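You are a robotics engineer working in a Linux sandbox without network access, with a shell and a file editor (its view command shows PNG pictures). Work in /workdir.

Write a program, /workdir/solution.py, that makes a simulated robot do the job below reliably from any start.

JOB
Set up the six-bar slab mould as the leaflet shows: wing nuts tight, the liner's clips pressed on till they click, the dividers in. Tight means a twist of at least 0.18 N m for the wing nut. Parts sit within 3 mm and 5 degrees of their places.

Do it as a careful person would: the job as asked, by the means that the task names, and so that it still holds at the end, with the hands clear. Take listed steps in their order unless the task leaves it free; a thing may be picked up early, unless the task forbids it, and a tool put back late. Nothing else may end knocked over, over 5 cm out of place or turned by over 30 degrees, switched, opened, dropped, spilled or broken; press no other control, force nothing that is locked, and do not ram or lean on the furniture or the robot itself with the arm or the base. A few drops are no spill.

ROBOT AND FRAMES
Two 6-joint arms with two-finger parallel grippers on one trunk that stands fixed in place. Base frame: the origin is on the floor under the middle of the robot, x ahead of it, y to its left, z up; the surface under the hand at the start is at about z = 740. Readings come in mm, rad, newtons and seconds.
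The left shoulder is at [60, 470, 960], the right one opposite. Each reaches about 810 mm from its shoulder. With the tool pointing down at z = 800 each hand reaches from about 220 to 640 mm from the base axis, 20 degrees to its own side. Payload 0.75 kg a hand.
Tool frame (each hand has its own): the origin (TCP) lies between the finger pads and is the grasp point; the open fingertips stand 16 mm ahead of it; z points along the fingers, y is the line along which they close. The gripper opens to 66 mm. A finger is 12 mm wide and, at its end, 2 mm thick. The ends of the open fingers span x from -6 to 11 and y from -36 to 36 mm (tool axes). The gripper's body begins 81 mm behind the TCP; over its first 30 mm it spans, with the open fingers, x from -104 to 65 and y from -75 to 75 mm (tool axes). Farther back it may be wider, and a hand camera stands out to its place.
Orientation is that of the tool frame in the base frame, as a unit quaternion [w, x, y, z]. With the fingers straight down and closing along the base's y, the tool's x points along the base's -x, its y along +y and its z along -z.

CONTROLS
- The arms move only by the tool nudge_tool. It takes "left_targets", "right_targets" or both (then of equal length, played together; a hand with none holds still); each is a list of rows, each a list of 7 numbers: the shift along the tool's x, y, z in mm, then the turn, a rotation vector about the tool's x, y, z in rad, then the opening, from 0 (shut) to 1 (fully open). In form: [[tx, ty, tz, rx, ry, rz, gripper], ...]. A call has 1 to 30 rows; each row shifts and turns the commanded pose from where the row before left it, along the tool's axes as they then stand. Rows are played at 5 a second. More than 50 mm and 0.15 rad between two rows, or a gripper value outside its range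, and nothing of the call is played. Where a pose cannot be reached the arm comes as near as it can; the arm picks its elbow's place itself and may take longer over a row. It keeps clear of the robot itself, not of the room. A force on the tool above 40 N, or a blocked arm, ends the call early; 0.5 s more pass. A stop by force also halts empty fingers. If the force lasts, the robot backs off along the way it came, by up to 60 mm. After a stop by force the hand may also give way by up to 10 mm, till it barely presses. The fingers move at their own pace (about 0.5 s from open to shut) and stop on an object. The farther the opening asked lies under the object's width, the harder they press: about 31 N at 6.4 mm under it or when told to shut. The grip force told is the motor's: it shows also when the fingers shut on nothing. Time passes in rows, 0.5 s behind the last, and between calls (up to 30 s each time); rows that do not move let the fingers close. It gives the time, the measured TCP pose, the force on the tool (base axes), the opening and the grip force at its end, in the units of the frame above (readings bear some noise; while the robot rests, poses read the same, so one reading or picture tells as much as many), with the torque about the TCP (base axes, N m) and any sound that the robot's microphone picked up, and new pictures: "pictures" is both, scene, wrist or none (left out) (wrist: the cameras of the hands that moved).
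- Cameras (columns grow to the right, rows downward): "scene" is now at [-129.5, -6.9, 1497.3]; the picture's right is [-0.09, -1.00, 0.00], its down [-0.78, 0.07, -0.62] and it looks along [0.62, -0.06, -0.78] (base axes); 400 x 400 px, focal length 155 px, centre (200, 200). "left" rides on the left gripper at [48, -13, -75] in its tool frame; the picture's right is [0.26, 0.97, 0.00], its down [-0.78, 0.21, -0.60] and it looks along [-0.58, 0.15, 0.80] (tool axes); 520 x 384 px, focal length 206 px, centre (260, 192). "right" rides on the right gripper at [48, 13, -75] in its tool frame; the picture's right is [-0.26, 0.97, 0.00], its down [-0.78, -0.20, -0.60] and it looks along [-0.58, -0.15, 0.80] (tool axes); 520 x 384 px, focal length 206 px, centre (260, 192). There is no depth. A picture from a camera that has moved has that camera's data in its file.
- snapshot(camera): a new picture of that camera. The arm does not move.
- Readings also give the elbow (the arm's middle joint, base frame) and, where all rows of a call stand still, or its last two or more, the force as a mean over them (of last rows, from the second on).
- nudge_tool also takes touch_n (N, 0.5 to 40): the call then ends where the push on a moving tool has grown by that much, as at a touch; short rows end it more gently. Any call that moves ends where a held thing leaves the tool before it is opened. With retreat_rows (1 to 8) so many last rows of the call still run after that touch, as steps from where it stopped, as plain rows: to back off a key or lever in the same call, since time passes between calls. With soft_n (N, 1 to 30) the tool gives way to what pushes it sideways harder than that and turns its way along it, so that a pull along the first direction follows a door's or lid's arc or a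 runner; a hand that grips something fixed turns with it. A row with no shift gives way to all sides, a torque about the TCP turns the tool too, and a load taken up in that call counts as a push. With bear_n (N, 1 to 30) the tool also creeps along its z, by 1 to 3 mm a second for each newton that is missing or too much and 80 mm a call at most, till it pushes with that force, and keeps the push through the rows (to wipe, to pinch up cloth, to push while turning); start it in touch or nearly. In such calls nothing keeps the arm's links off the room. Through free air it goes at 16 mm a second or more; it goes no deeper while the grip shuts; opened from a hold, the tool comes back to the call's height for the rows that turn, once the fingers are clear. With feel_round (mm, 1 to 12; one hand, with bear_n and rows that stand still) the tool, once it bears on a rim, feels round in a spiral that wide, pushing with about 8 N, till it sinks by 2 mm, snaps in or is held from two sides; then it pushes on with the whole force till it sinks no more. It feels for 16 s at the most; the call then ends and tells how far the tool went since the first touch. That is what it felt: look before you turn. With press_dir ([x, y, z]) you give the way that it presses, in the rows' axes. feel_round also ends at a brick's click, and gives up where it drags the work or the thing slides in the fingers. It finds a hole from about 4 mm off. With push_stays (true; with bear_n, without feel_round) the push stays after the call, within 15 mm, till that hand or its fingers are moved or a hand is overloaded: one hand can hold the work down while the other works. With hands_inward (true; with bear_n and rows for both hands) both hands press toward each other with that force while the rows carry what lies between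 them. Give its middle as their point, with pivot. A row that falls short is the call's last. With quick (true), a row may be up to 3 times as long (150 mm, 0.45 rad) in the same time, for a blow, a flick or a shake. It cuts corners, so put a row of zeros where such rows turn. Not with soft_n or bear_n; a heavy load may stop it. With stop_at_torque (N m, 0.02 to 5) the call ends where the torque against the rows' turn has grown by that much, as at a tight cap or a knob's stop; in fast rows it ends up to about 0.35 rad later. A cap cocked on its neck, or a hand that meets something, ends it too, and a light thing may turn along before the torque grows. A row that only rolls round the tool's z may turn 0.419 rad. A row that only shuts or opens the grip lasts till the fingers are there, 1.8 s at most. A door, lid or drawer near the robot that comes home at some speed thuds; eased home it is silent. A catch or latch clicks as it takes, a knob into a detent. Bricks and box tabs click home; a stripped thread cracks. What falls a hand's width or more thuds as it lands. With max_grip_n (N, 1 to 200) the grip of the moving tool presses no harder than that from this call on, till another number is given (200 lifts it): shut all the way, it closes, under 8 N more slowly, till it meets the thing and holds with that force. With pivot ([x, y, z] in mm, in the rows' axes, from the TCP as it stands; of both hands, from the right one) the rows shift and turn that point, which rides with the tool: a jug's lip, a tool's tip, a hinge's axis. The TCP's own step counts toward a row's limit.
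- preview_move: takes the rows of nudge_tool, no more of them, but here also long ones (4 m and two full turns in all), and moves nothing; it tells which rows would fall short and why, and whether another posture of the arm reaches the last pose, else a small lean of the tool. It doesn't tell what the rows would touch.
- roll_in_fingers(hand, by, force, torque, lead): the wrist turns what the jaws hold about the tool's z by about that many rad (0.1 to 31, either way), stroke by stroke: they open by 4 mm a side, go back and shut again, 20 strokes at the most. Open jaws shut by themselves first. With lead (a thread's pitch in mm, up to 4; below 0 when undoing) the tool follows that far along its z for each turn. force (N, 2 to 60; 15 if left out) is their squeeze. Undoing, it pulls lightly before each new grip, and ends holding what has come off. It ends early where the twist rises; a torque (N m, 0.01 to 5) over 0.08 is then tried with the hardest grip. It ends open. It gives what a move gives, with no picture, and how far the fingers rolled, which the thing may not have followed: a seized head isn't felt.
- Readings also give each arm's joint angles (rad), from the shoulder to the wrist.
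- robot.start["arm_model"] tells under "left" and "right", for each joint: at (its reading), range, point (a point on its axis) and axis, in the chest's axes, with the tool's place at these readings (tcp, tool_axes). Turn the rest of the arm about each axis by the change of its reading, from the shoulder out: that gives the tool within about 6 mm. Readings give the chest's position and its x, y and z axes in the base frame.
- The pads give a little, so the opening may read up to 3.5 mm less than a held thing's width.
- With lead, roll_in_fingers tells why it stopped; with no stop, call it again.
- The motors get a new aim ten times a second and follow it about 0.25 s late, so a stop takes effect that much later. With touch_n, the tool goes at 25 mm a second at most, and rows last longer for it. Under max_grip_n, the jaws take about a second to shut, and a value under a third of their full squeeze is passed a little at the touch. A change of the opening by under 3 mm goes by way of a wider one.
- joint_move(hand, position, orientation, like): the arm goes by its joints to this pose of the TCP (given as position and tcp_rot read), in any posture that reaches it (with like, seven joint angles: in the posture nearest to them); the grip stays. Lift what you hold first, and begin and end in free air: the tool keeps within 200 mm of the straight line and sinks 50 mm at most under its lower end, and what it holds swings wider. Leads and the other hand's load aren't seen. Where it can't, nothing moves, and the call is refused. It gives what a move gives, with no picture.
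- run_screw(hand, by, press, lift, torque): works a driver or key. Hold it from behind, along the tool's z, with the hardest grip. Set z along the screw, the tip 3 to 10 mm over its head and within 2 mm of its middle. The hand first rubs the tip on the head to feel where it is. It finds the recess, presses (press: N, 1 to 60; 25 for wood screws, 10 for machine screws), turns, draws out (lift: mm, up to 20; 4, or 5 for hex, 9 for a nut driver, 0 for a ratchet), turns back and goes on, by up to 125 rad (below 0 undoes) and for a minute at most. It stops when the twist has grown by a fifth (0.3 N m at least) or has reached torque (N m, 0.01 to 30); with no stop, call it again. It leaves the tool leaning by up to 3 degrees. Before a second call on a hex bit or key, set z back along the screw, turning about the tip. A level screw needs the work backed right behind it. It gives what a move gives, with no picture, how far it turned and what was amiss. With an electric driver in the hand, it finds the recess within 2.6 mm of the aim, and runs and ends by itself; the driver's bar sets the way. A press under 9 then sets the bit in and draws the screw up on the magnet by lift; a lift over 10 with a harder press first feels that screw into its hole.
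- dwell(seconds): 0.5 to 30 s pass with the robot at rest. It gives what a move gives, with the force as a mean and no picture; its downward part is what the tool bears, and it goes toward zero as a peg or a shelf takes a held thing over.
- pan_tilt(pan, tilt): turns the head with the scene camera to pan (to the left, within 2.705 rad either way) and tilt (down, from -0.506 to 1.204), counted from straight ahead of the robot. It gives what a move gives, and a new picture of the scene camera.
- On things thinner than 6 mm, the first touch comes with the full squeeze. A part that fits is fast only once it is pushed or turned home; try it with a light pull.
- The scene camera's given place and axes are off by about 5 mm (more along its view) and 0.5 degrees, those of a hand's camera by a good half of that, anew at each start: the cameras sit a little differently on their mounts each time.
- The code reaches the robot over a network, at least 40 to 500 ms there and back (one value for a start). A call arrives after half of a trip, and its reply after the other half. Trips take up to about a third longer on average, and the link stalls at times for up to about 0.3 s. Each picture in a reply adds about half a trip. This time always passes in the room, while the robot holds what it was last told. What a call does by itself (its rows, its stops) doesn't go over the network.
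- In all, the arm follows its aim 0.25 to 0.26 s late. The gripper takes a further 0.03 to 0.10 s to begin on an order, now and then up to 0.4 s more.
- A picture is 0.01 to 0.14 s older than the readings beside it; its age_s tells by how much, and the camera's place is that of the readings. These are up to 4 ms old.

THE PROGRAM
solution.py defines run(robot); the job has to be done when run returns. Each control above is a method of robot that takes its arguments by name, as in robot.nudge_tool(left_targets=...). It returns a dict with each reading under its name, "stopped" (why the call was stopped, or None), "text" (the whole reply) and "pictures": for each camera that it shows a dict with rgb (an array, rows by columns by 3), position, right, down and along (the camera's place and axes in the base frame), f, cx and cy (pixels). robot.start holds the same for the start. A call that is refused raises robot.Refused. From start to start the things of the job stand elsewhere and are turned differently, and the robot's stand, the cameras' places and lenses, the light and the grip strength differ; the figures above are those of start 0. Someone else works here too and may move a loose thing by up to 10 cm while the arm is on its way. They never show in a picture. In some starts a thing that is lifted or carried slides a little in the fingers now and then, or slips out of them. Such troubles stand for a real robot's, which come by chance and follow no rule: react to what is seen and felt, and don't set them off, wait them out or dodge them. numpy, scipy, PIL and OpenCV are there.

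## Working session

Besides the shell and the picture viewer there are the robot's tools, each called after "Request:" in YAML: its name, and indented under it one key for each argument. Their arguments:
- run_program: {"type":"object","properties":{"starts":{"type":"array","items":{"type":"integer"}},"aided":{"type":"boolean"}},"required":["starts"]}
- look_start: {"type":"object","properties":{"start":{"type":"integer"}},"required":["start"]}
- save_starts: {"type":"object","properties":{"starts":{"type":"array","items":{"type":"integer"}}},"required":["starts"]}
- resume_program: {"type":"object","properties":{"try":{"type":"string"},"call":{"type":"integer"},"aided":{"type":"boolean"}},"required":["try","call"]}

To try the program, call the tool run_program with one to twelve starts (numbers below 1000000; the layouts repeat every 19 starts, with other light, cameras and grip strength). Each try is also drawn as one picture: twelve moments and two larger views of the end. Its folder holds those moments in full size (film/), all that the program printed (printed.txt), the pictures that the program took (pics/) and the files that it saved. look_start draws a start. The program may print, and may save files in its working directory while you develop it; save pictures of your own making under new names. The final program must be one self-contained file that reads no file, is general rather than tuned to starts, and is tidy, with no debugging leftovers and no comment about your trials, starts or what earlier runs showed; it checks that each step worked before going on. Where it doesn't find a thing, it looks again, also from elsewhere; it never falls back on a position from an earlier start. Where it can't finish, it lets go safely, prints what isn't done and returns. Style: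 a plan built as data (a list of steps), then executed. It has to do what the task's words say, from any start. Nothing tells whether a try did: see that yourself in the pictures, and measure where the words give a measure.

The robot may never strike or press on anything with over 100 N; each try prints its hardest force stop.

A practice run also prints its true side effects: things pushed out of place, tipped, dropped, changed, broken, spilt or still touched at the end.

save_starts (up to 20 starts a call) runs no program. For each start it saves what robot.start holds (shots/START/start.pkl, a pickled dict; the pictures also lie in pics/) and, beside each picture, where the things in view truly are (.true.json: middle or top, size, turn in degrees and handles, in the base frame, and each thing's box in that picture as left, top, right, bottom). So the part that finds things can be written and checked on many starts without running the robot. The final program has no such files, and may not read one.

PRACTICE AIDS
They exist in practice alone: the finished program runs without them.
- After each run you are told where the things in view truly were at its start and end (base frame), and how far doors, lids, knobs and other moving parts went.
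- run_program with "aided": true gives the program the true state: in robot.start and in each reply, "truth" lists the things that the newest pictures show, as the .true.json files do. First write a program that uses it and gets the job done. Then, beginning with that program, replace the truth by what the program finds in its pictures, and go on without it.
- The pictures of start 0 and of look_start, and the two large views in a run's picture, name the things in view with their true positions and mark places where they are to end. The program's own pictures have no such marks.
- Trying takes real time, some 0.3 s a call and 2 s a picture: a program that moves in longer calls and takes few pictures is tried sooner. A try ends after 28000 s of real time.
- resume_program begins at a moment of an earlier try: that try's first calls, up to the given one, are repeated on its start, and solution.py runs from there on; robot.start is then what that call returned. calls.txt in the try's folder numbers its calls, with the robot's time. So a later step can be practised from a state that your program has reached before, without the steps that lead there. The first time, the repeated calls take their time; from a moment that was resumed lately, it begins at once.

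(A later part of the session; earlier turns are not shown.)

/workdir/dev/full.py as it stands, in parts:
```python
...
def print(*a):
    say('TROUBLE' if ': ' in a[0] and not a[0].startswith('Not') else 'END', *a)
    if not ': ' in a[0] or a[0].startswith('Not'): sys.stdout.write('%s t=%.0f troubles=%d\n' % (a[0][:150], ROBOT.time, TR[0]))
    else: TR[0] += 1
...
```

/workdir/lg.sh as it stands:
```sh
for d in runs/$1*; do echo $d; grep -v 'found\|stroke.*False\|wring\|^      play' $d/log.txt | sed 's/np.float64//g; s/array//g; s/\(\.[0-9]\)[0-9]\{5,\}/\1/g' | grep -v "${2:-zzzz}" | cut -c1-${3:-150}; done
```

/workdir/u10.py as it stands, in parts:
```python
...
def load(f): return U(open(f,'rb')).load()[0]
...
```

```bash
cd /workdir; cat src/c_vision.py; cat u7.py u8.py u10.py; ls; nproc; free -g
```

```text
# ---------------------------------------------------------------- pictures and edges

RANDOM = np.random.default_rng(0)
MODEL_ERROR = 0.22  # mm
TOP_TONES, SIDE_TONES, HUE_SPREAD = (np.array(column, np.float32) for column in zip(*COLOURS.values()))
ROOM, STEEL, GREEN = (MATERIALS.index(name) for name in ('room', 'steel', 'green'))


def tones(rgb):
    """Brightness, redness and blueness, on a scale that a change of light only shifts."""
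    red, green, blue = np.moveaxis(np.log(np.asarray(rgb, np.float32) + 12), -1, 0)
    return np.stack([(red + green + blue) / 3, 2.5 * (red - green), 2.5 * (blue - green)], -1)


def lookup(image, pixels, outside=None):
    border = dict(borderMode=cv2.BORDER_REPLICATE) if outside is None else dict(borderValue=outside)
    return cv2.remap(image, np.ascontiguousarray(pixels, np.float32), None, cv2.INTER_LINEAR, **border)


class View:
    """A picture with the pose of its camera; `hidden` marks the pixels that show the robot."""

    def __init__(self, picture, camera):
        self.camera, self.focal = camera, picture['f']
        self.middle = np.array([picture['cx'], picture['cy']]) - 0.5
        self.rgb = cv2.GaussianBlur(picture['rgb'].astype(np.float32), (0, 0), 0.6)
        self.light = cv2.GaussianBlur((picture['rgb'].astype(np.float32) / 255) ** 2.2, (0, 0), 0.6)
        self.tones = tones(self.rgb)
        self.size = np.array(self.rgb.shape[1::-1])
        self.hidden = np.zeros(self.rgb.shape[:2], np.float32)
        self.depth = np.full(self.hidden.shape, 1e6, np.float32)

    def pixels(self, local):
        return local[..., :2] / np.maximum(local[..., 2:], 1.0) * self.focal + self.middle

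    def project(self, points):
        return self.pixels(apply(inverse(self.camera), points))

    def backdrop(self, things):
        """What the known things put behind each pixel: its depth, its material and whether it faces up."""
        pixels = np.stack(np.meshgrid(*(np.arange(1.5, size, 4) for size in self.size)), -1)
        depth, _, material, normal = cast(self.camera, things, (pixels.reshape(-1, 2) - self.middle) / self.focal)
        return [values.reshape(pixels.shape[:2]).repeat(4, 0).repeat(4, 1) for values in (depth, material, normal[:, 2] > 0.7)]

    def green_tint(self, things):
        """The camera's colour cast, from how the green board shows."""
        hues = (self.tones[(self.backdrop(things)[1] == GREEN) & (self.hidden == 0)] - TOP_TONES[GREEN]) * (0, 1, 1)
        hues = hues[norm(hues) < 0.35]
        return np.median(hues, 0) if len(hues) else np.zeros(3)

    def outline(self, clouds, grow=0):
        """The pixels within the outlines of convex clouds of points."""
        mask = np.zeros(self.hidden.shape, np.uint8)
        for cloud in clouds:
            local = apply(inverse(self.camera), cloud)
            ahead, behind = local[local[:, 2] >= 4], local[local[:, 2] < 4]
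            if len(ahead):
                share = (ahead[:, None, 2:] - 4) / (ahead[:, None, 2:] - behind[:, 2:])
                cut = (ahead[:, None] + share * (behind - ahead[:, None])).reshape(-1, 3)
                cv2.fillConvexPoly(mask, cv2.convexHull(np.rint(self.pixels(np.vstack([ahead, cut]))).astype(np.int32)), 1)
        return (cv2.dilate if grow > 0 else cv2.erode)(mask, np.ones((2 * abs(grow) + 1,) * 2)) > 0

    def hide(self, clouds):
        """Hides what is dark or grey within the outlines of these clouds."""
        level = self.rgb.max(2)
        dark = (level < 75) & self.outline(clouds, 5)
        sheen = (level < 130) & (self.rgb.min(2) > 0.88 * level) & self.outline(clouds)
        hidden = cv2.morphologyEx((dark | sheen).astype(np.uint8), cv2.MORPH_CLOSE, np.ones((5, 5)))
        self.hidden = cv2.dilate(hidden, np.ones((5, 5))).astype(np.float32)


def cast(camera, things, slopes):
    """Follows rays (x/z, y/z in the camera) into things, given as (shape, pose).

    Returns for each ray the depth, the thing's number, its material and the normal of the face that it hits."""
    planes, corners = [], []
    for shape, pose in things:
        local = inverse(pose) @ camera
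        planes.append(shape.planes @ local)
        corners.append(apply(inverse(local), shape.corners))
    planes, corners = np.vstack(planes), np.vstack(corners)
    owner = np.concatenate([np.full(len(shape.solids), i) for i, (shape, _) in enumerate(things)])
    materials = np.concatenate([shape.materials for shape, _ in things])
    flat = corners[..., :2] / np.maximum(corners[..., 2:], 1e-3)
    low, high = flat.min(1), flat.max(1)
    near = np.flatnonzero((corners[..., 2].max(1) > 0) & (low < slopes.max(0)).all(1) & (high > slopes.min(0)).all(1))
    ray, solid = np.nonzero(((slopes[:, None] > low[near]) & (slopes[:, None] < high[near])).all(2))
    solid = near[solid]
    faces = planes[solid]
    rate = faces[..., 0] * slopes[ray, :1] + faces[..., 1] * slopes[ray, 1:] + faces[..., 2]
    reach = -faces[..., 3] / np.where(np.abs(rate) < 1e-12, 1e-12, rate)
    entry = np.where(rate < 0, reach, -np.inf)
    face, entry = entry.argmax(1), entry.max(1)
    hits = np.flatnonzero((entry > 1) & (entry < np.where(rate >= 0, reach, np.inf).min(1)))
    hits = hits[np.argsort(-entry[hits])]
    depth, thing = np.full(len(slopes), 1e6), np.full(len(slopes), -1)
    material, normal = np.zeros(len(slopes), int), np.zeros((len(slopes), 3))
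    depth[ray[hits]], thing[ray[hits]] = entry[hits], owner[solid[hits]]
    material[ray[hits]], normal[ray[hits]] = materials[solid[hits]], faces[hits, face[hits], :3] @ camera[:3, :3].T
    return depth, thing, material, normal


class Edges:
    """Points on the visible edges of one shape in one view, and what should show on either side of them."""

    def __init__(self, view, shape, pose, others):
        self.view = view
        local = inverse(view.camera) @ pose
        points = apply(local, shape.dots)
        pixels = view.pixels(points)
        keep = np.flatnonzero((points[:, 2] > 15) & (pixels > 2).all(1) & (pixels < view.size - 3).all(1))
        along = 10 * (view.pixels(points[keep] + 0.1 * shape.steps[keep] @ local[:3, :3].T) - pixels[keep])
        gap = np.clip(norm(along).sum() / 900, 2.0, 6.0)
        spaced = np.diff(np.floor(np.cumsum(norm(along)) / gap + 0.5), prepend=0) > 0
        keep, across = keep[spaced], unit(along[spaced])[:, ::-1] * (-1, 1)
        self.count = 0
        if len(keep) < 6:
            return
        sides = np.vstack([pixels[keep] + offset * across for offset in (0.05, -0.05, 1.6, -1.6)])
        depth, thing, material, normal = (
            found.reshape(4, len(keep), *found.shape[1:])
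            for found in cast(view.camera, [(shape, pose)] + others, (sides - view.middle) / view.focal))
        own = points[keep, 2]
        slack = 0.4 + 0.004 * own
        visible = (depth[:2].min(0) > own - slack) & ((thing[:2] == 0) & (np.abs(depth[:2] - own) < 4 * slack)).any(0)
        visible &= ((material[0] != material[1]) | ((normal[0] * normal[1]).sum(1) < 0.8)
                    | (np.abs(depth[0] - depth[1]) > 4 * slack))
        keep, material, up = keep[visible], material[:, visible], np.clip(normal[:, visible, 2:], 0, 1)
        self.count, self.pixels, self.across = len(keep), pixels[keep], across[visible]
        expected = TOP_TONES[material] * up + SIDE_TONES[material] * (1 - up)
        self.expected, self.hue_spread = expected[2:], HUE_SPREAD[material[2:]]
        self.any_colour = np.isin(material[2:], (ROOM, STEEL)).any(0)
        self.plain = norm(self.expected[0] - self.expected[1]) < 0.25
        points = points[keep]
        self.blur = MODEL_ERROR * view.focal / points[:, 2]
        pull = self.across * view.focal / points[:, 2:]
        pull = np.c_[pull, -(pull * points[:, :2]).sum(1) / points[:, 2]] @ local[:3, :3]
        self.jacobian = np.c_[pull, np.cross(shape.dots[keep], pull)]

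    def search(self, reach):
        """Looks across each edge, in half pixels: how well a step in colour fits there, and its exact offset."""
        offsets = np.arange(-reach - 3, reach + 3.01, 0.5)
        line = self.pixels[:, None] + self.across[:, None] * offsets[:, None]
        along = self.across[:, None, ::-1] * (1.2, -1.2)
        tone, light = (sum(lookup(image, line + k * along) for k in (-1, 0, 1)) / 3
                     for image in (self.view.tones, self.view.light))
        step, sharpness = tone[:, 9:-3] - tone[:, 3:-9], norm(light[:, 7:-5] - light[:, 5:-7])
        contrast = self.expected[0] - self.expected[1]
        agreement = (unit(step) * unit(contrast)[:, None]).sum(2)
        agreement[self.any_colour | self.plain] = 0.8
        score = np.clip((agreement - 0.2) / 0.5, 0, 1) * norm(step) ** 2 / (norm(step) ** 2 + 0.12 ** 2)
        for side, expected, width in zip((tone[:, 10:-2], tone[:, 2:-10]), self.expected, self.hue_spread):
            width = width + 0.12 * norm(contrast[:, 1:])
            score *= 0.15 + 0.85 * np.exp(-0.125 * (norm(side[..., 1:] - expected[:, None, 1:]) / width[:, None]) ** 4)
        before, here, after = sharpness[:, :-2], sharpness[:, 1:-1], sharpness[:, 2:]
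        peak = np.pad((here > before) & (here >= after), ((0, 0), (1, 1)))
        fine = np.pad(0.25 * (before - after) / np.minimum(before - 2 * here + after, -1e-9), ((0, 0), (1, 1)))
        hidden = lookup(self.view.hidden, line[:, 6:-6]) > 0.1
        return score * peak * ~hidden, offsets[6:-6] + np.clip(fine, -0.25, 0.25), hidden


@dataclass
class Fit:
    """A shape laid on pictures: its pose, what they tell about it, and the share of its edges that was found."""
    pose: np.ndarray
    information: np.ndarray
    count: int
    share: float

    @property
    def merit(self):
        """The share, less what chance may add to it when there are few edges."""
        return self.share - 1.2 / np.sqrt(self.count + 1)


def rough_step(score, hidden, jacobian, prior, mean, doubt):
    """Draws poses and breeds the best ones: finds the right edges where many lie within `doubt` pixels."""
    middle, weight = score.shape[1] // 2, inverse(prior)
    seen = jacobian.T @ jacobian / len(jacobian)
    rows = np.arange(len(score))[::len(score) // 250 + 1]
    steps, brood, width = np.zeros((1, 6)), 700, doubt
    for sigma in np.geomspace(max(doubt / 3, 0.9), 0.8, 4):
        scatter = np.linalg.cholesky(inverse(weight * doubt / width / 1.5 + seen / (2 * width) ** 2))
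        steps = np.vstack([steps, np.repeat(steps, brood, 0) + RANDOM.standard_normal((len(steps) * brood, 6)) @ scatter.T])
        near = ndimage.gaussian_filter1d(score[rows], 2 * sigma, axis=1, mode='constant') * 5 * sigma
        table = np.log(0.25 + np.where(hidden[rows], 0.3, np.minimum(near, 1)))
        table[:, [0, -1]] = np.log(0.3)
        columns = np.clip(np.rint(2 * steps @ jacobian[rows].T) + middle, 0, 2 * middle).astype(int)
        merit = 0.3 * table[np.arange(len(rows)), columns].sum(1) - 0.5 * ((steps - mean) @ weight * (steps - mean)).sum(1)
        steps, brood, width = steps[np.argsort(-merit)[:20]], 25, 0.15 * sigma
    return steps[0]


def fit_shape(views, shape, believed, prior, others, start=None):
    """Moves a shape, within the prior covariance of its believed pose, until its edges lie on those of the views."""
    pose, weight, fit, doubt = believed if start is None else start, inverse(prior), None, None
    for _ in range(4):
        edges = [found for found in (Edges(view, shape, pose, others) for view in views) if found.count]
        if sum(found.count for found in edges) < 8:
            return None
        jacobian = np.vstack([found.jacobian for found in edges])
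        doubt = doubt or np.sqrt(np.percentile((jacobian @ prior * jacobian).sum(1), 80))
        reach = int(np.clip(3.5 * doubt + 1, 3, 36))
        score, offset, hidden = map(np.vstack, zip(*(found.search(reach) for found in edges)))
        mean = to_vector(inverse(pose) @ believed)
        step = rough_step(score, hidden, jacobian, prior, mean, doubt) if doubt > 1 else np.zeros(6)
        blur, plain = (np.concatenate([getattr(found, name) for found in edges]) for name in ('blur', 'plain'))
        for sigma in np.hypot.outer((1.3, 1.0, 0.8, 0.55, 0.55), blur):
            miss = offset - (jacobian @ step)[:, None]
            near = score * np.exp(-0.5 * (miss / sigma[:, None]) ** 2)
            found = near.sum(1)
            trust = found / (found + 0.15) / (3 * sigma ** 2)
            information = jacobian.T @ (jacobian * trust[:, None])
            pull = jacobian.T @ (trust * (near * miss).sum(1) / (found + 1e-9))
            step = step + np.linalg.solve(information + weight, pull + weight @ (mean - step))
        moved = jacobian @ step
        shown = ~hidden[np.arange(len(moved)), np.clip(np.rint(2 * moved) + 2 * reach, 0, 4 * reach).astype(int)]
        pose = pose @ from_vector(step)
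        worth = shown * (1 - 0.5 * plain)
        fit = Fit(pose, information, int(shown.sum()), float(np.minimum(2 * found, 1) @ worth / max(worth.sum(), 1)))
        doubt = min(0.35 * np.abs(moved).max(), 0.6 * doubt)
        if np.abs(moved).max() < 2.5:
            break
    return fit


def best_fit(views, shape, believed, prior, others, tries):
    """The best of several fits that begin at different poses."""
    starts = [None] + [believed @ from_vector(step) for step in RANDOM.multivariate_normal(np.zeros(6), prior, tries - 1)]
    fits = [fit_shape(views, shape, believed, prior, others, start) for start in starts]
    return max(filter(None, fits), key=lambda fit: fit.merit, default=None)
from dv import *
from u8 import desc,world
for s in eval(sys.argv[1]):
    print('== layout',s,BOARDS[s]); w,f=world(s)
    for st in PLAN:
        if not st.kind or st.name.startswith('tighten'): continue
        t0=time.time(); seat=f.seat_of(st); c=[(Planner(w,p).way(seat),p) for p in w.parts if p.kind is st.kind and not p.seated]; ok=[x for x in c if x[0]]
        if not ok: print('  ',st.name,'NO WAY',[(p.middle.round(),len(Planner(w,p).picks())) for _,p in c]); p=c[0][1]; p.place=seat.goals[0]; p.seated=True; continue
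        (cost,take,stop,pl),p=min(ok,key=lambda x:x[0][0]); m=p.middle.round(); p.place=pl.pose; p.seated=True
        if len(sys.argv)<3 or cost>float(sys.argv[2]): print('  %-19s %4.1f'%(st.name[6:],cost),m,desc(take),'|',stop and '%s t%d %s'%(stop.pose[:3,3].round(),np.degrees(np.arccos(stop.pose[2,2])),desc(stop)),'|',desc(pl),'%d/%d %.1fs'%(len(ok),len(c),time.time()-t0))
from dv import *
def desc(m):
    T=m.tool; q,c=m.arm.solve(T); g=m.grasp.pose; return '%s w%d x%+d ln%d az%d cam%+.1f c%.1f e%d'%(m.arm.name[0],m.grasp.width,g[0,3]+16*g[0,2],np.degrees(np.arccos(-T[2,2])),np.degrees(np.arctan2(T[1,2],T[0,2])),T[2,0],m.cost,m.early)
def world(s):
    d=pickle.load(open(f'shots/{s}/start.pkl','rb')); w=World(d,shift(*BOARDS[s],749)); w.surveyed=True; f=Fitter(None,w)
    for t in truths(s):
        if t['name'] in KINDS:
            T=truepose(t)
            if t['name']=='long wall' and t['tilt']>80: T=frame(None,t['c'])@turn(2,t['yaw']*DEGREE)@turn(0,np.pi/2)@shift(z=-31)
            elif t['tilt']>3:
                k=KINDS[t['name']]; fs=find(views(s),k,w.things(),t['c'][:2,None]+(-25,25),1); 
                T=identify(views(s),k,fs[0].pose,w.things(),1).pose; print('   odd',t['name'],t['tilt'],np.degrees(np.arccos(T[2,2])).round())
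            w.add(KINDS[t['name']],T,spread(1,1))
    return w,f
from dv import *
from u8 import desc
import io
exec(open('dev/state.py').read().split('import glob')[0])
def load(f): return U(open(f,'rb')).load()[0]
if __name__=='__main__':
    w=load(glob.glob('states/15_224.0*')[0]); base=w.parts[0]; st=PLAN[4]; seat=seat_of(st,base)
    for p in w.parts:
        if p.kind is NUT:
            P=Planner(w,p); print(p.middle, p.pose[2,3], p.pose[2,2], len(P.picks()), [len(P.candidates(a,P.grasps,[p.pose],40)) for a in w.arms], len(P.placings(seat,w.arms,P.grasps)), [len(P.candidates(a,P.grasps,seat.goals,16)) for a in w.arms])
    for p in w.parts[:9]: print(p.kind.name,p.middle)
__pycache__
build.py
cams.pkl
cols.npy
dev
dimfit.py
dimfit2.py
dims.pkl
dims.py
dv.py
e1.py
e2.py
ed.py
fit.py
geo.py
kin.py
lg.sh
mkviews.py
mont.py
ov.py
pics
prog.py
runs
shots
skip.txt
solution.py
src
src_036
start0
states
t1.py
t10.py
t11.py
t12.py
t13.py
t2.pkl
t2.py
t3.py
t4.py
t5.py
t6.py
t7.py
t8.py
t9.py
truth.pkl
u1.py
u10.py
u11.py
u12.py
u13.py
u14.py
u15.py
u16.py
u2.py
u3.py
u4.py
u5.py
u6.py
u7.py
u8.py
u9.py
v
vs
vv.py
w1.py
w2.py
w2.sh
w3.py
w4.py
w5.py
x1.py
x2.py
x3.py
x4.py
x5.py
2
               total        used        free      shared  buff/cache   available
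Mem:               3           0           3           0           0           3
Swap:              0           0           0
```

```bash
cd /workdir; ls runs | tail -8; grep -v 'found\|^      play' runs/041_start20/log.txt | sed 's/np.float64//g; s/array//g; s/\(\.[0-9]\)[0-9]\{5,\}/\1/g' | awk '/STEP start the near left/,/STEP put in the liner/' | cut -c1-140 | head -190
```

```text
038_start15
038_start9
039_start18
039_start9
040_start10
040_start18
041_start20
041_start34
STEP start the near left wing nut [139 300s cpu 59]
  [141 308s] inspect (93.2, ([-33., 464.,  -0.]), (120.0), (1.0)) (([-34., 463.,   0.]), -60.0, 0)
  [145 317s] took wing nut [ 1. -1.] left w 12.6 11.8 True lean 10.8 [ 0.6 0.4 -0.3]
  [146 318s] approach left early 0.0 lean 10.4 cost 0.0
  [150 326s] align [ 0.7 -0.8 3.1] [0.7 0.8 3.1] 0
  [153 332s] pull 5.4 90.6
  [156 337s] align [-0.7 0.3 -4.4] [0.8 0.4 4.6] 0
  [159 342s] pull 2.8 91.4
STEP tighten the near left wing nut [163 346s cpu 66]
  [163 346s] fork left 4.0
  [164 348s] nut 92.3 129 [-0.3 0.3 6.8] 113.6 (([-35., 129.,  91.]), -66.0, 0)
  [167 353s] stroke 6.0 -8.8 False -112.8 [0.4 0.4 0.9] [-1.6 -0. -1.8]
  [169 360s] stroke 5.5 -4.6 False -112.8 [-0.4 -0. -1.5] [ 0.2 1.3 -4.5]
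  [171 366s] stroke 5.0 -4.9 False -112.6 [ 1. -0.5 0.8] [ 0.5 1.4 -3.7]
  [173 372s] stroke 4.5 -6.3 False -112.2 [0.1 0.9 0.2] [ 0.5 1.7 -4.2]
  [175 379s] stroke 4.0 -6.8 False -112.8 [-0.1 1.8 -0.3] [-1.2 1.4 -4.2]
   !! 177 nudge_tool stopped in row 10 (left hand): the held thing left the tool; the commanded pose is now the measured one
  [177 386s] stroke 3.5 7.9 True -111.7 [-0.4 -0.6 -0.4] [ 1.3 1.3 -3.3]
  [179 388s] wring -10.2 -117.2
  [180 390s] wring -1.0 -123.3
  [181 391s] wring -9.8 -128.9
  [182 393s] wring -7.4 -134.3
  [183 394s] wring -7.8 -140.0
  [184 395s] wring -11.7 -145.7
  [185 396s] wring -9.6 -151.6
  [186 397s] wring -8.3 -157.3
  [189 402s] nut 92.4 147 [0.1 0.5 3.7] -164.5 (([-33., 129.,  89.]), 16.0, 0)
TROUBLE tighten the near left wing nut: the wing nut is not tight yet
STEP tighten the near left wing nut [189 402s cpu 67]
  [189 402s] fork left 4.0
  [190 406s] nut 89.8 134 [-0.9 0.5 5.4] -163.7 (([-33., 129.,  89.]), 16.0, 0)
  [193 412s] stroke 3.7 -12.1 False -112.0 [-0.7 0.2 1.7] [-1.3 0.4 -1.9]
  [195 418s] stroke 3.2 -13.4 False -112.1 [-0.2 -0.5 -1.2] [-1.1 0.5 -3.7]
  [197 425s] stroke 2.7 -20.7 False -112.4 [ 0. -0.2 -0.7] [-13. -7.7 -4.9]
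  [199 432s] stroke 2.2 -6.3 False -112.8 [-0.5 -0.6 0.6] [-2. -0.3 -2.7]
  [201 438s] stroke 1.7 -9.6 False -111.9 [-0.9 -0.5 1.7] [-2. -0.8 -2.7]
  [203 447s] stroke 1.2 -23.2 False -112.3 [0.7 1.2 0.9] [-12.8 -7.4 -3.6]
   !! 205 nudge_tool stopped in row 11 (left hand): the torque grew by the amount asked; the commanded pose is now the measured one
  [205 456s] stroke 0.7 6.5 True 4.3 [-0. 0.7 -1.8] [-16.3 -1.1 -5.9]
  [207 458s] wring -15.6 -1.2
  [208 459s] wring -14.6 -6.9
  [209 460s] wring -15.4 -12.4
  [210 462s] wring -20.6 -18.2
  [211 463s] wring -28.0 -23.5
  [212 464s] wring -25.9 -29.3
  [213 465s] wring -22.9 -35.2
  [214 466s] wring -29.9 -40.9
  [217 471s] nut 89.8 138 [-0.3 1.3 1.5] -129.7 (([-32., 128.,  86.]), 51.0, 0)
TROUBLE tighten the near left wing nut: the wing nut is not tight yet
STEP tighten the near left wing nut [217 471s cpu 69]
  [217 471s] fork left 4.0
  [218 474s] nut 87.7 144 [-1.1 0.5 3. ] -130.0 (([-32., 128.,  86.]), 51.0, 0)
   !! 221 nudge_tool stopped in row 9 (left hand): the torque grew by the amount asked; the commanded pose is now the measured one
  [221 481s] stroke 1.5 1.3 True -82.8 [-0.6 1. -1.7] [-1.9 1.4 -2.3]
   !! 222 joint_move stopped (left hand): the held thing left the tool; the commanded pose is now the measured one
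  [222 482s] wring -3.4 -82.4
  [224 484s] wring -57.3 -93.3
  [227 489s] nut 81.6 136 [-0.5 0.5 0.6] -90.1 (([-33., 127.,  86.]), -91.0, 0)
STEP start the near right wing nut [227 489s cpu 70]
  [229 496s] inspect (87.1, ([-189.,  157.,   -1.]), (-121.0), (1.0)) (([-188.,  157.,    0.]), 58.0, 0)
  [237 514s] took wing nut [1. 1.] right w 12.6 2.2 True lean 29.4 [-1.8 -2.3 -0.5]
TROUBLE start the near right wing nut: the fingers missed the wing nut
STEP start the near right wing nut [239 517s cpu 76]
  [240 520s] jump right wing nut 29.3 88 71.3 101 [-7.03 -3.15 0.23 0.01 -0.01 -0.02]
  [241 524s] jump right wing nut 38.8 102 93.6 104 [-8.22 1.49 -0.25 -0.02 0.02 0.01]
  [241 524s] inspect (92.7, ([-186.,  172.,   -0.]), (-123.0), (2.0)) (([-185.,  172.,    0.]), 58.0, 0)
  [247 535s] took wing nut [ 1. -1.] right w 12.6 11.8 True lean 30.9 [ 3.4 0.9 -2.6]
  [248 536s] approach right early 0.0 lean 29.9 cost 0.1
  [252 544s] align [ 0.3 -0.7 -3.2] [0.4 0.8 3.3] 0
  [255 549s] pull 4.6 90.8
  [258 554s] align [ 0.4 -1. -1.1] [0.4 1.1 1.2] 1
  [261 560s] pull 1.7 94.6
STEP tighten the near right wing nut [265 564s cpu 84]
  [265 564s] fork right 0.0
  [266 566s] nut 91.1 136 [-0.6 -0.8 7.1] 150.4 (([ -34., -129.,   91.]), -30.0, 0)
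  [269 574s] stroke 6.0 -10.3 False 111.8 [ 0.3 -0.5 -1.1] [-0.7 -1.5 -4.1]
   !! 271 nudge_tool stopped in row 10 (right hand): the held thing left the tool; the commanded pose is now the measured one
  [271 580s] stroke 5.5 1.2 True 112.6 [ 0.2 -1.2 -2.1] [-0.4 -0.4 -4.8]
  [273 582s] wring -10.8 118.1
  [274 584s] wring -8.1 123.9
  [275 585s] wring -9.8 129.5
  [276 586s] wring -7.8 135.3
  [277 587s] wring -9.1 140.9
  [278 589s] wring -4.8 146.9
  [279 590s] wring -11.9 152.2
  [280 592s] wring -4.1 158.0
  [283 596s] nut 93.6 141 [-1. 0.4 5.8] -88.7 (([ -34., -129.,   90.]), -89.0, 0)
TROUBLE tighten the near right wing nut: the wing nut is not tight yet
STEP tighten the near right wing nut [285 599s cpu 85]
  [285 599s] fork right 0.0
  [286 602s] nut 88.8 146 [-0.4 -0.5 5.3] -88.8 (([ -34., -129.,   90.]), -89.0, 0)
  [289 608s] stroke 5.8 -12.4 False 112.2 [-0.4 0.6 0.4] [-0.6 -1.8 -3.7]
  [291 614s] stroke 5.3 -10.1 False 112.7 [0.6 0.1 1.1] [-0.6 -1.8 -2.3]
  [293 621s] stroke 4.8 -12.4 False 112.6 [ 0.5 -0.5 -0.3] [-0.3 -0.5 -3.1]
  [295 627s] stroke 4.3 -4.8 False 112.0 [-1. 0.3 0.2] [-0.7 -0.5 -2.6]
  [297 634s] stroke 3.8 -9.0 False 112.7 [-0.2 -1.6 -1.7] [ 0.1 -2.4 -3.2]
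  [299 641s] stroke 3.3 -11.3 False 112.6 [-0.2 -1.8 -0.7] [-0.5 -0.3 -3.3]
  [301 647s] stroke 2.8 -7.7 False 112.3 [0.7 0.7 1. ] [-0.4 -1.2 -2.2]
  [303 654s] stroke 2.3 -10.2 False 112.6 [-0.1 0.6 0.4] [-0.5 -2. -2.4]
  [305 660s] stroke 1.8 -3.4 False 112.9 [ 1.2 0.3 -0.9] [ 0.3 -1.4 -3.8]
   !! 307 nudge_tool stopped in row 10 (right hand): the torque grew by the amount asked; the commanded pose is now the measured one
  [307 667s] stroke 1.3 -2.9 True 107.7 [-1.4 -1.8 -0.5] [-1. -1.4 -2.1]
   !! 308 joint_move stopped (right hand): the held thing left the tool; the commanded pose is now the measured one
  [308 668s] wring 0.0 107.5
  [310 670s] wring -52.9 118.1
  [313 675s] nut 87.4 130 [-1.3 0.1 1.4] 139.6 (([ -34., -129.,   86.]), -40.0, 0)
STEP start the far left wing nut [313 675s cpu 86]
  [315 683s] inspect (87.2, ([-91., 470.,  -0.]), (132.0), (0.0)) (([-91., 469.,   0.]), 131.0, 0)
  [319 691s] took wing nut [ 1. -1.] left w 12.6 11.8 True lean 39.7 [1.2 1.2 0.9]
  [320 692s] approach left early 0.0 lean 41.0 cost 0.2
  [324 701s] align [ 0.3 -0. 0.4] [0.3 0. 0.5] 0
  [327 707s] pull 1.4 91.2
STEP tighten the far left wing nut [331 711s cpu 90]
  [331 711s] fork left 32.0
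  [332 713s] nut 69.3 133 [-0.1 0.4 6. ] 116.8 (([114., 128.,  91.]), -62.0, 0)
  [335 718s] stroke 6.0 -27.8 False -112.1 [0. 1.9 1.5] [-0.5 -0. 0.9]
  [336 719s] wring -15.8 -117.6
   !! 337 nudge_tool stopped in row 3 (left hand): the held thing left the tool; the commanded pose is now the measured one
  [337 721s] wring -0.9 -123.9
  [339 723s] wring -13.5 -128.9
  [340 724s] wring -8.5 -134.8
  [341 726s] wring -9.5 -140.9
  [342 727s] wring -14.3 -146.2
  [343 728s] wring -10.8 -151.8
  [344 729s] wring -12.2 -157.8
  [347 734s] nut 78.8 150 [0.3 0.6 5.8] 15.4 (([116., 127.,  91.]), -164.0, 0)
TROUBLE tighten the far left wing nut: the wing nut is not tight yet
STEP tighten the far left wing nut [347 734s cpu 92]
  [347 734s] fork left 32.0
  [348 737s] nut 74.2 142 [-0.1 0.7 6.3] 16.2 (([116., 127.,  91.]), -164.0, 0)
  [351 743s] stroke 5.8 -28.5 False -112.2 [0.3 0.9 0.4] [-0.9 0.7 0.1]
   !! 352 nudge_tool stopped in row 3 (left hand): the held thing left the tool; the commanded pose is now the measured one
  [352 744s] wring 6.5 -117.3
  [354 746s] wring -10.7 -123.5
  [355 747s] wring -8.5 -129.3
  [356 749s] wring -4.2 -134.8
  [357 750s] wring -6.8 -140.9
  [358 752s] wring -7.1 -146.5
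  [359 753s] wring -9.1 -151.8
  [360 754s] wring -4.1 -157.8
  [363 759s] nut 85.8 162 [0.2 1.3 5.8] 15.0 (([116., 127.,  91.]), 15.0, 0)
TROUBLE tighten the far left wing nut: the wing nut is not tight yet
STEP tighten the far left wing nut [363 759s cpu 93]
  [363 759s] fork left 32.0
  [364 762s] nut 73.3 136 [0.2 0.5 5.4] 16.0 (([116., 127.,  91.]), 15.0, 0)
  [367 768s] stroke 5.8 -7.9 False -112.8 [1.1 0.6 1.1] [ 1.2 2.4 -1.1]
  [369 775s] stroke 5.3 -7.4 False -112.6 [-0.3 2.2 -0.7] [ 1.4 2.1 -1.8]
  [371 782s] stroke 4.8 -1.0 False -112.7 [-0.6 0.9 1. ] [ 2.4 1.7 -2.7]
  [373 790s] stroke 4.3 -27.6 False -112.0 [ 0.4 -1.1 -1.4] [-12.9 -14.4 -7.5]
  [374 791s] wring -9.8 -118.1
  [375 792s] wring -18.7 -123.3
  [376 794s] wring -20.2 -129.1
  [377 795s] wring -28.9 -134.3
  [378 796s] wring -57.7 -139.7
  [381 801s] nut 89.7 147 [-0.5 0.7 5.2] -10.8 (([117., 126.,  90.]), -12.0, 0)
TROUBLE tighten the far left wing nut: the wing nut is not tight yet
STEP tighten the far left wing nut [381 801s cpu 95]
  [381 801s] fork left 32.0
  [382 804s] nut 74.5 128 [-0.5 -0. 4.7] -11.0 (([117., 126.,  90.]), -12.0, 0)
   !! 385 nudge_tool stopped in row 6 (left hand): the held thing left the tool; the commanded pose is now the measured one
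  [385 810s] stroke 5.2 -1.4 True -113.0 [1.3 0.9 1.5] [-0.1 1.1 -3.1]
  [387 812s] wring -3.6 -118.6
  [388 813s] wring -10.6 -124.2
  [389 814s] wring -3.8 -130.0
  [390 815s] wring -10.0 -135.5
  [391 816s] wring -11.2 -141.3
  [392 818s] wring -17.5 -146.9
  [393 819s] wring -12.9 -153.0
  [394 820s] wring -19.7 -158.4
  [397 825s] nut 84.0 158 [-0.1 0. 4.3] 17.7 (([117., 126.,  89.]), -162.0, 0)
TROUBLE tighten the far left wing nut: the wing nut is not tight yet
STEP tighten the far left wing nut [397 825s cpu 96]
  [397 825s] fork left 32.0
  [398 828s] nut 75.8 139 [-0.6 0. 4.4] 17.9 (([117., 126.,  89.]), -162.0, 0)
   !! 401 nudge_tool stopped in row 7 (left hand): the held thing left the tool; the commanded pose is now the measured one
  [401 834s] stroke 4.3 -0.5 True -112.8 [-0. -0.3 0.8] [-1.9 -0.5 -2.2]
  [403 838s] wring -10.4 -118.7
  [404 839s] wring -3.6 -124.2
  [405 840s] wring -5.0 -130.0
  [406 842s] wring -2.2 -135.7
  [407 843s] wring -9.8 -141.3
  [408 845s] wring -10.0 -146.9
  [409 846s] wring -11.5 -153.0
  [410 847s] wring -6.1 -158.3
  [413 852s] nut 86.0 156 [-0.2 -0.1 3.8] 15.0 (([117., 126.,  89.]), 15.0, 0)
TROUBLE tighten the far left wing nut: the wing nut is not tight yet
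STEP tighten the far left wing nut [413 852s cpu 98]
GIVEN UP tighten the far left wing nut
STEP start the far right wing nut [415 859s cpu 98]
  [417 866s] inspect (87.5, ([-189.,   94.,   -1.]), (-28.0), (1.0)) (([-187.,   94.,    0.]), 151.0, 0)
```

```bash
cd /workdir; for d in runs/03[3-9]* runs/04*; do if grep -q "clip" $d/log.txt 2>/dev/null; then echo $d; grep -h 'STEP press\| press [0-9]\|heard\|left at\|TROUBLE press' $d/log.txt | awk '/STEP press/{f=1} f' | sed 's/np.float64//g; s/array//g; s/\(\.[0-9]\)[0-9]\{5,\}/\1/g' | cut -c1-175 | head -44; fi; done | head -170
```

```text
runs/034_start15
runs/034_start2
runs/035_start15
runs/035_start2
runs/036_start15
STEP press on the far right clip [123 294s cpu 73]
  [137 339s] press 0 [[-0. -0.3 3.5] [ 0.1 -0.3 3.7]] 0 [0.7 0. 3.3] (([112., -65.,  76.]), -90.0, 1)
  [138 340s] press 8 [[ 0.4 -0.2 2.6] [ 0.3 -0.2 2.7]] 0 [-4.7 4. 6.6] (([112., -65.,  75.]), -90.0, 1)
  [139 341s] press 16 [[ 0.3 0.2 2.7] [-0. 0.2 2.6]] 0 [ 1.4 -1.1 8.7] (([112., -64.,  75.]), -91.0, 0)
  [140 343s] press 24 [[0.4 0. 2.5] [0.2 0. 2.4]] 0 [ 3.1 -3. 18.2] (([112., -64.,  75.]), -91.0, 0)
  [144 346s] left at [[-0. 0.1 2.9] [-0.2 0.1 2.6]] 0 (([112., -64.,  75.]), -91.0, 0)
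   !! 149 nudge_tool heard: snap
  [153 367s] left at [[0.5 0.8 1.5] [0.4 0.8 1.2]] 0 (([112., -61.,  75.]), -91.0, 0)
  [161 384s] left at [[0.2 1.4 1.4] [0. 1.4 1.1]] 0 (([112., -60.,  75.]), -90.0, 0)
  [169 401s] left at [[ 0.1 2.1 1.6] [-0.1 2.1 0.9]] 0 (([111., -60.,  75.]), -91.0, 0)
TROUBLE press on the far right clip: the clip does not go all the way down
STEP press on the far right clip [169 401s cpu 93]
TROUBLE press on the far right clip: the clip is not where it was
STEP press on the far right clip [174 418s cpu 101]
TROUBLE press on the far right clip: the clip does not go in
STEP press on the far right clip [240 560s cpu 141]
TROUBLE press on the far right clip: the clip does not go in
runs/036_start9
runs/038_start15
runs/038_start9
STEP press on the far right clip [426 1121s cpu 149]
  [441 1173s] press 0 [[ 0.9 -0.3 3.1] [ 0.9 -0.3 3.1]] 0 [2. 1.3 2. ] (([111., -61.,  78.]), -90.0, 1)
   !! 442 nudge_tool heard: snap
  [442 1175s] press 12 [[ 0.6 -1.3 -0.2] [ 0.7 -1.3 -0.2]] 1 [ 2.5 -0.1 6.7] (([111., -61.,  75.]), -90.0, 1)
  [446 1179s] left at [[ 0.1 -1.2 -0. ] [-0. -1.2 -0.2]] 0 (([111., -62.,  75.]), -90.0, 0)
STEP press on the far left clip [446 1179s cpu 167]
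  [463 1232s] press 0 [[0.8 1.3 2.3] [1. 1.3 2.5]] 0 [1.5 0.4 2.4] (([111.,  61.,  78.]), -91.0, 1)
  [464 1234s] press 12 [[0.7 1.1 2.1] [0.8 1.1 2.1]] 0 [0.7 3.3 6.5] (([111.,  61.,  77.]), -91.0, 1)
  [465 1235s] press 24 [[1.3 1.2 1.5] [1.3 1.2 1.5]] 0 [-1.1 2.5 18. ] (([111.,  61.,  77.]), -91.0, 1)
  [469 1239s] left at [[0.2 2.6 1.4] [0.3 2.6 1.7]] 0 (([112.,  64.,  76.]), -91.0, 0)
   !! 472 nudge_tool heard: snap
  [475 1251s] left at [[-0.3 2.7 2.6] [-0.3 2.7 2.4]] 0 (([112.,  63.,  75.]), -90.0, 0)
  [481 1260s] left at [[-0.8 2.7 2.7] [-0.6 2.7 2.5]] 0 (([112.,  63.,  75.]), -90.0, 0)
  [487 1270s] left at [[-0.7 2.8 2.4] [-0.7 2.8 2.2]] 0 (([111.,  63.,  75.]), -90.0, 0)
TROUBLE press on the far left clip: the clip does not go all the way down
STEP press on the far left clip [487 1270s cpu 181]
   !! 493 nudge_tool heard: pop
  [511 1314s] press 0 [[-0.6 -1.3 1.7] [-0.6 -1.3 1.7]] 0 [-8.5 6.6 1.7] (([110.,  60.,  75.]), -90.0, 1)
  [512 1315s] press 12 [[-0.7 -1.5 1.3] [-0.6 -1.5 1.1]] 0 [-0.9 0.9 7.2] (([110.,  59.,  75.]), -90.0, 1)
  [513 1317s] press 24 [[-0.3 -1.5 0.9] [-0.5 -1.5 0.6]] 0 [-4.4 2.9 14.9] (([110.,  59.,  75.]), -90.0, 0)
  [517 1321s] left at [[ 1.9 -1.8 0.9] [ 2. -1.8 0.8]] 0 (([111.,  59.,  75.]), -90.0, 0)
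  [523 1330s] left at [[-1.5 -1.2 2.1] [-1.4 -1.2 2.2]] 0 (([110.,  59.,  75.]), -90.0, 0)
  [529 1340s] left at [[-1.6 -1.2 2.1] [-1.5 -1.2 2. ]] 0 (([110.,  59.,  75.]), -90.0, 0)
  [535 1349s] left at [[-1.5 -1.2 -0.3] [-1.5 -1.2 -0.4]] 0 (([110.,  59.,  75.]), -90.0, 0)
STEP press on the near right clip [535 1349s cpu 190]
TROUBLE press on the near right clip: the fingers missed the clip
STEP press on the near right clip [541 1362s cpu 192]
  [553 1395s] press 0 [[-1.1 0.3 0.6] [-1.2 0.3 0.5]] 0 [0.6 0.9 1.5] (([-31., -59.,  82.]), -90.0, 3)
  [554 1397s] press 12 [[-2.1 -1.4 -0.8] [-2. -1.4 -1.1]] 0 [-0.8 -0.4 1.1] (([-32., -60.,  80.]), -90.0, 3)
   !! 555 nudge_tool heard: snap
  [555 1398s] press 24 [[-3.2 -2.8 -5.9] [-3.1 -2.8 -6.2]] 1 [1.3 0.2 5.7] (([-33., -62.,  75.]), -90.0, 2)
  [559 1402s] left at [[-0.5 -2.1 2.1] [-0.6 -2.1 2.2]] 0 (([-32., -62.,  75.]), -90.0, 0)
STEP press on the near left clip [559 1402s cpu 200]
  [572 1434s] press 0 [[-0.1 -0. 1.4] [-0.2 -0. 1.4]] 0 [-2.4 1.2 3.7] (([-33.,  60.,  76.]), 90.0, 3)
   !! 573 nudge_tool heard: snap
  [573 1435s] press 12 [[ 0.3 0.8 0. ] [ 0.3 0.8 -0. ]] 1 [ 3.3 -1.9 11.8] (([-33.,  61.,  75.]), 90.0, 1)
  [577 1439s] left at [[ 0.4 1.1 -0.3] [ 0.4 1.1 -0.4]] 0 (([-33.,  61.,  75.]), 90.0, 0)
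  [593 1475s] left at [[-2. 0.1 -0.4] [-2.1 0.1 -1.9]] 0 (([39.,  3., 46.]), -90.0, 0)
  [608 1509s] left at [[-0. -0.6 0.9] [-0. -1.1 1. ]] 0 (([39., 31., 46.]), 0.0, 0)
  [622 1536s] left at [[ 0.1 -0.5 0.6] [ 0.1 -0.7 0.6]] 0 (([ 39., -30.,  46.]), 0.0, 0)
runs/039_start18
runs/039_start9
runs/040_start10
runs/040_start18
runs/041_start20
STEP press on the far right clip [590 1175s cpu 131]
   !! 626 nudge_tool heard: snap
  [626 1271s] press 8 [[-1.1 -0.8 0.5] [-1.2 -0.8 0.5]] True [-6. -5.9 7.1] (([114., -65.,  75.]), 89.0, 2)
  [630 1275s] left at [[-0.3 -0.9 0. ] [-0.5 -0.9 0. ]] 0 (([115., -65.,  75.]), 89.0, 0)
STEP press on the far left clip [630 1275s cpu 160]
TROUBLE press on the far left clip: no clip can be brought to its place
STEP press on the far left clip [656 1358s cpu 175]
TROUBLE press on the far left clip: no clip can be brought to its place
STEP press on the far left clip [678 1426s cpu 181]
TROUBLE press on the far left clip: no clip can be brought to its place
STEP press on the far left clip [700 1494s cpu 187]
TROUBLE press on the far left clip: no clip can be brought to its place
STEP press on the far left clip [722 1563s cpu 193]
TROUBLE press on the far left clip: no clip can be brought to its place
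STEP press on the far left clip [744 1628s cpu 199]
STEP press on the near right clip [746 1632s cpu 199]
   !! 760 nudge_tool heard: snap
  [760 1660s] press 8 [[-1.2 -0.6 -0.1] [-1.2 -0.6 0. ]] True [-6.8 -5.5 4.3] (([-29., -64.,  75.]), 90.0, 3)
  [764 1663s] left at [[-1.6 -0.9 0.9] [-1.6 -0.9 0.8]] 0 (([-29., -64.,  75.]), 90.0, 0)
STEP press on the near left clip [764 1663s cpu 203]
   !! 777 nudge_tool heard: snap
  [777 1688s] press 8 [[ 0.2 -0.9 2.9] [ 0.2 -0.9 3. ]] True [-5.9 6.9 9.1] (([-29.,  59.,  75.]), 90.0, 1)
  [781 1692s] left at [[-0.1 -0.6 2.3] [-0.1 -0.6 2.4]] 0 (([-29.,  59.,  75.]), 90.0, 0)
  [799 1726s] left at [[ 2.6 0.8 -1.1] [ 2.9 0.8 0.1]] 0 (([44.,  1., 46.]), -90.0, 0)
  [817 1764s] left at [[0.4 0.2 1.1] [0.4 1.1 1. ]] 0 (([44., 30., 46.]), 0.0, 0)
  [832 1792s] left at [[-0. 0.2 -0.1] [-0. -0. 0.7]] 0 (([ 43., -28.,  46.]), -1.0, 0)
runs/041_start34
STEP press on the far right clip [424 1017s cpu 98]
  [441 1071s] press 8 [[-0.1 -0. 0.4] [-0.3 -0. 0.2]] False [-6.4 5.2 7.5] (([112., -64.,  75.]), -90.0, 1)
  [442 1073s] press 16 [[ 0.1 -0.2 0.2] [-0.1 -0.2 0. ]] False [ 0.6 -0.2 9.6] (([112., -64.,  75.]), -90.0, 0)
  [443 1074s] press 24 [[ 0.6 0. 0. ] [ 0.3 0. -0.2]] False [ 4.7 -5.1 12.7] (([112., -64.,  75.]), -90.0, 1)
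  [447 1078s] left at [[ 0.4 -0.1 1.5] [ 0.2 -0.1 1.3]] 0 (([113., -66.,  75.]), -90.0, 0)
  [453 1089s] left at [[-0.7 -2.1 0.4] [-0.7 -2.1 0.5]] 0 (([112., -65.,  75.]), -90.0, 0)
  [459 1098s] left at [[-1.2 -2. -0.6] [-1.3 -2. -0.5]] 0 (([110., -64.,  75.]), -90.0, 0)
  [465 1108s] left at [[-1.1 -2.2 -0.6] [-1.1 -2.2 -0.8]] 0 (([110., -64.,  75.]), -90.0, 0)
TROUBLE press on the far right clip: the clip does not go all the way down
STEP press on the far right clip [465 1108s cpu 122]
  [480 1140s] press 8 [[-2.7 -3.3 1.4] [-2.8 -3.3 1.5]] False [-4.7 3. 2.6] (([113., -65.,  75.]), -90.0, 1)
  [481 1142s] press 16 [[-2.5 -3.9 1.2] [-2.5 -3.9 1.4]] False [-2.8 -0.1 10.1] (([113., -65.,  75.]), -90.0, 2)
  [482 1144s] press 24 [[-2.3 -4. 0.4] [-2.4 -4. 0.6]] False [-0.5 -2.9 14.9] (([113., -66.,  75.]), -90.0, 1)
  [488 1155s] left at [[ 0.8 -0.2 5.8] [ 0.5 -0.2 4.6]] 0 (([111., -69.,  75.]), -92.0, 0)
  [496 1173s] left at [[-0.1 -0.1 0. ] [-0.1 -0.1 0. ]] 3 (([111., -73.,  75.]), -91.0, 0)
TROUBLE press on the far right clip: the clip is not in its place
STEP press on the far right clip [502 1214s cpu 223]
TROUBLE press on the far right clip: the clip does not go in
STEP press on the far right clip [582 1422s cpu 265]
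TROUBLE press on the far right clip: the clip does not go in
STEP press on the far right clip [648 1543s cpu 292]
  [650 1552s] left at [[-0. 0.3 0. ] [ 0. 0.3 0. ]] 2 (([113., -70.,  75.]), -91.0, 0)
TROUBLE press on the far right clip: the clip is not in its place
STEP press on the far right clip [653 1559s cpu 295]
STEP press on the far left clip [655 1565s cpu 295]
  [670 1604s] press 8 [[-1.6 -1.1 -0.7] [-1.7 -1.1 -0.6]] False [ 0.4 -0.3 1.5] (([112.,  61.,  77.]), 89.0, 2)
   !! 671 nudge_tool heard: snap
  [671 1606s] press 16 [[-1.3 0.2 -2.7] [-1.3 0.2 -2.6]] True [ 3.9 -0.5 6.5] (([113.,  62.,  75.]), 90.0, 1)
   !! 672 nudge_tool heard: pop
  [675 1610s] left at [[ 1.7 -0.2 3.2] [ 1.7 -0.2 3.4]] 0 (([114.,  61.,  75.]), 90.0, 0)
   !! 678 nudge_tool heard: snap
  [681 1620s] left at [[0.1 0.3 1.1] [0. 0.3 1.2]] 0 (([113.,  62.,  75.]), 90.0, 0)
STEP press on the near right clip [681 1620s cpu 306]
TROUBLE press on the near right clip: the clip is not where it was
STEP press on the near right clip [685 1634s cpu 309]
  [702 1678s] press 8 [[-1.3 -2.8 -1.2] [-1.3 -2.8 -0.9]] False [-1.4 -2.3 6.6] (([-31., -64.,  76.]), -90.0, 5)
   !! 703 nudge_tool heard: snap
  [703 1679s] press 16 [[-1.7 -1.1 -1.3] [-1.6 -1.1 -1.1]] True [ 0. -1.9 7.2] (([-31., -63.,  75.]), -90.0, 4)
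  [707 1683s] left at [[-0.2 -0.4 1.9] [-0.2 -0.4 1.9]] 0 (([-31., -62.,  75.]), -90.0, 0)
STEP press on the near left clip [707 1683s cpu 319]
   !! 727 nudge_tool heard: snap
  [727 1737s] press 8 [[ 0.1 -0.9 -0.1] [ 0.1 -0.9 -0.1]] True [-1.4 1.2 7.8] (([-31.,  61.,  75.]), -90.0, 1)
  [731 1741s] left at [[-0.3 -0.9 0.1] [-0.1 -0.9 -0.1]] 0 (([-31.,  61.,  75.]), -90.0, 0)
  [750 1789s] left at [[-0.3 -0.4 0.2] [-0.5 -0.4 -0. ]] 0 (([40., -1., 46.]), 90.0, 0)
```

```bash
cd /workdir; ls runs/041_start34 | head -80 | tr '\n' ' '; python3 - <<'E'
import json,glob
t=json.load(open('shots/1/pics/'+sorted(f for f in __import__('os').listdir('shots/1/pics') if 'scene' in f and 'true' in f)[0]))
print(type(t)); print(json.dumps(t)[:1800])
E
```

```text
calls.txt film film.png log.txt o pics plays.pkl printed.txt solution.py state_000.pkl state_024.pkl state_043.pkl state_063.pkl state_115.pkl state_130.pkl state_146.pkl state_180.pkl state_196.pkl state_232.pkl state_250.pkl state_266.pkl state_299.pkl state_331.pkl state_347.pkl state_363.pkl state_399.pkl state_408.pkl state_424.pkl state_465.pkl state_502.pkl state_582.pkl state_648.pkl state_653.pkl state_655.pkl state_681.pkl state_685.pkl state_707.pkl state_731.pkl state_750.pkl state_767.pkl state_791.pkl state_809.pkl state_827.pkl state_845.pkl state_863.pkl state_881.pkl views.pkl <class 'dict'>
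{"time_s": 0.0, "things": [{"name": "long wall", "centre": [532.0, 165.0, 780.0], "size": [290.0, 18.0, 62.0], "yaw": 0.0, "tilt": 0, "foot_top_z": [749.0, 811.0], "box": [160, 149, 168, 194]}, {"name": "end wall", "centre": [602.0, 280.0, 780.0], "size": [141.0, 12.0, 62.0], "yaw": 0.0, "tilt": 0, "foot_top_z": [749.0, 811.0], "box": [142, 151, 150, 175]}, {"name": "long wall", "centre": [625.0, 209.0, 780.0], "size": [290.0, 18.0, 62.0], "yaw": -2.0, "tilt": 0, "foot_top_z": [749.0, 811.0], "box": [153, 140, 163, 181]}, {"name": "end wall", "centre": [602.0, 340.0, 780.0], "size": [141.0, 12.0, 62.0], "yaw": 0.0, "tilt": 0, "foot_top_z": [749.0, 811.0], "box": [132, 151, 140, 175]}, {"name": "small liner", "centre": [671.0, -388.0, 780.0], "size": [188.0, 128.0, 62.0], "yaw": 113.0, "tilt": 0, "foot_top_z": [749.0, 811.0], "box": [234, 143, 271, 165]}, {"name": "long divider", "centre": [497.0, -330.0, 780.0], "size": [178.0, 3.0, 56.0], "yaw": -90.0, "tilt": 0, "foot_top_z": [752.0, 808.0], "box": [234, 167, 266, 175]}, {"name": "short divider", "centre": [452.0, -330.0, 780.0], "size": [118.0, 3.0, 56.0], "yaw": -90.0, "tilt": 0, "foot_top_z": [752.0, 808.0], "box": [240, 173, 263, 181]}, {"name": "short divider", "centre": [407.0, -330.0, 780.0], "size": [118.0, 3.0, 56.0], "yaw": -90.0, "tilt": 0, "foot_top_z": [752.0, 808.0], "box": [242, 179, 266, 187]}, {"name": "wing nut", "centre": [345.0, 127.0, 749.0], "size": [35.0, 13.0, 18.0], "yaw": 58.0, "tilt": 0, "foot_top_z": [740.0, 758.0]}, {"name": "wing nut", "centre": [498.0, 433.0, 749.0], "size": [35.0, 13.0, 18.0], "yaw": -60.0, "tilt": 0, "foot_top_z": [740.0, 758.0]}, {"name": "wing nut", "centre": [345.0, 64.0, 749.0], "size": [35.0, 13.0, 18.0], "yaw": 151.0, "tilt": 0, "foot_top_z": [740.0, 758.0]}, {"n
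```

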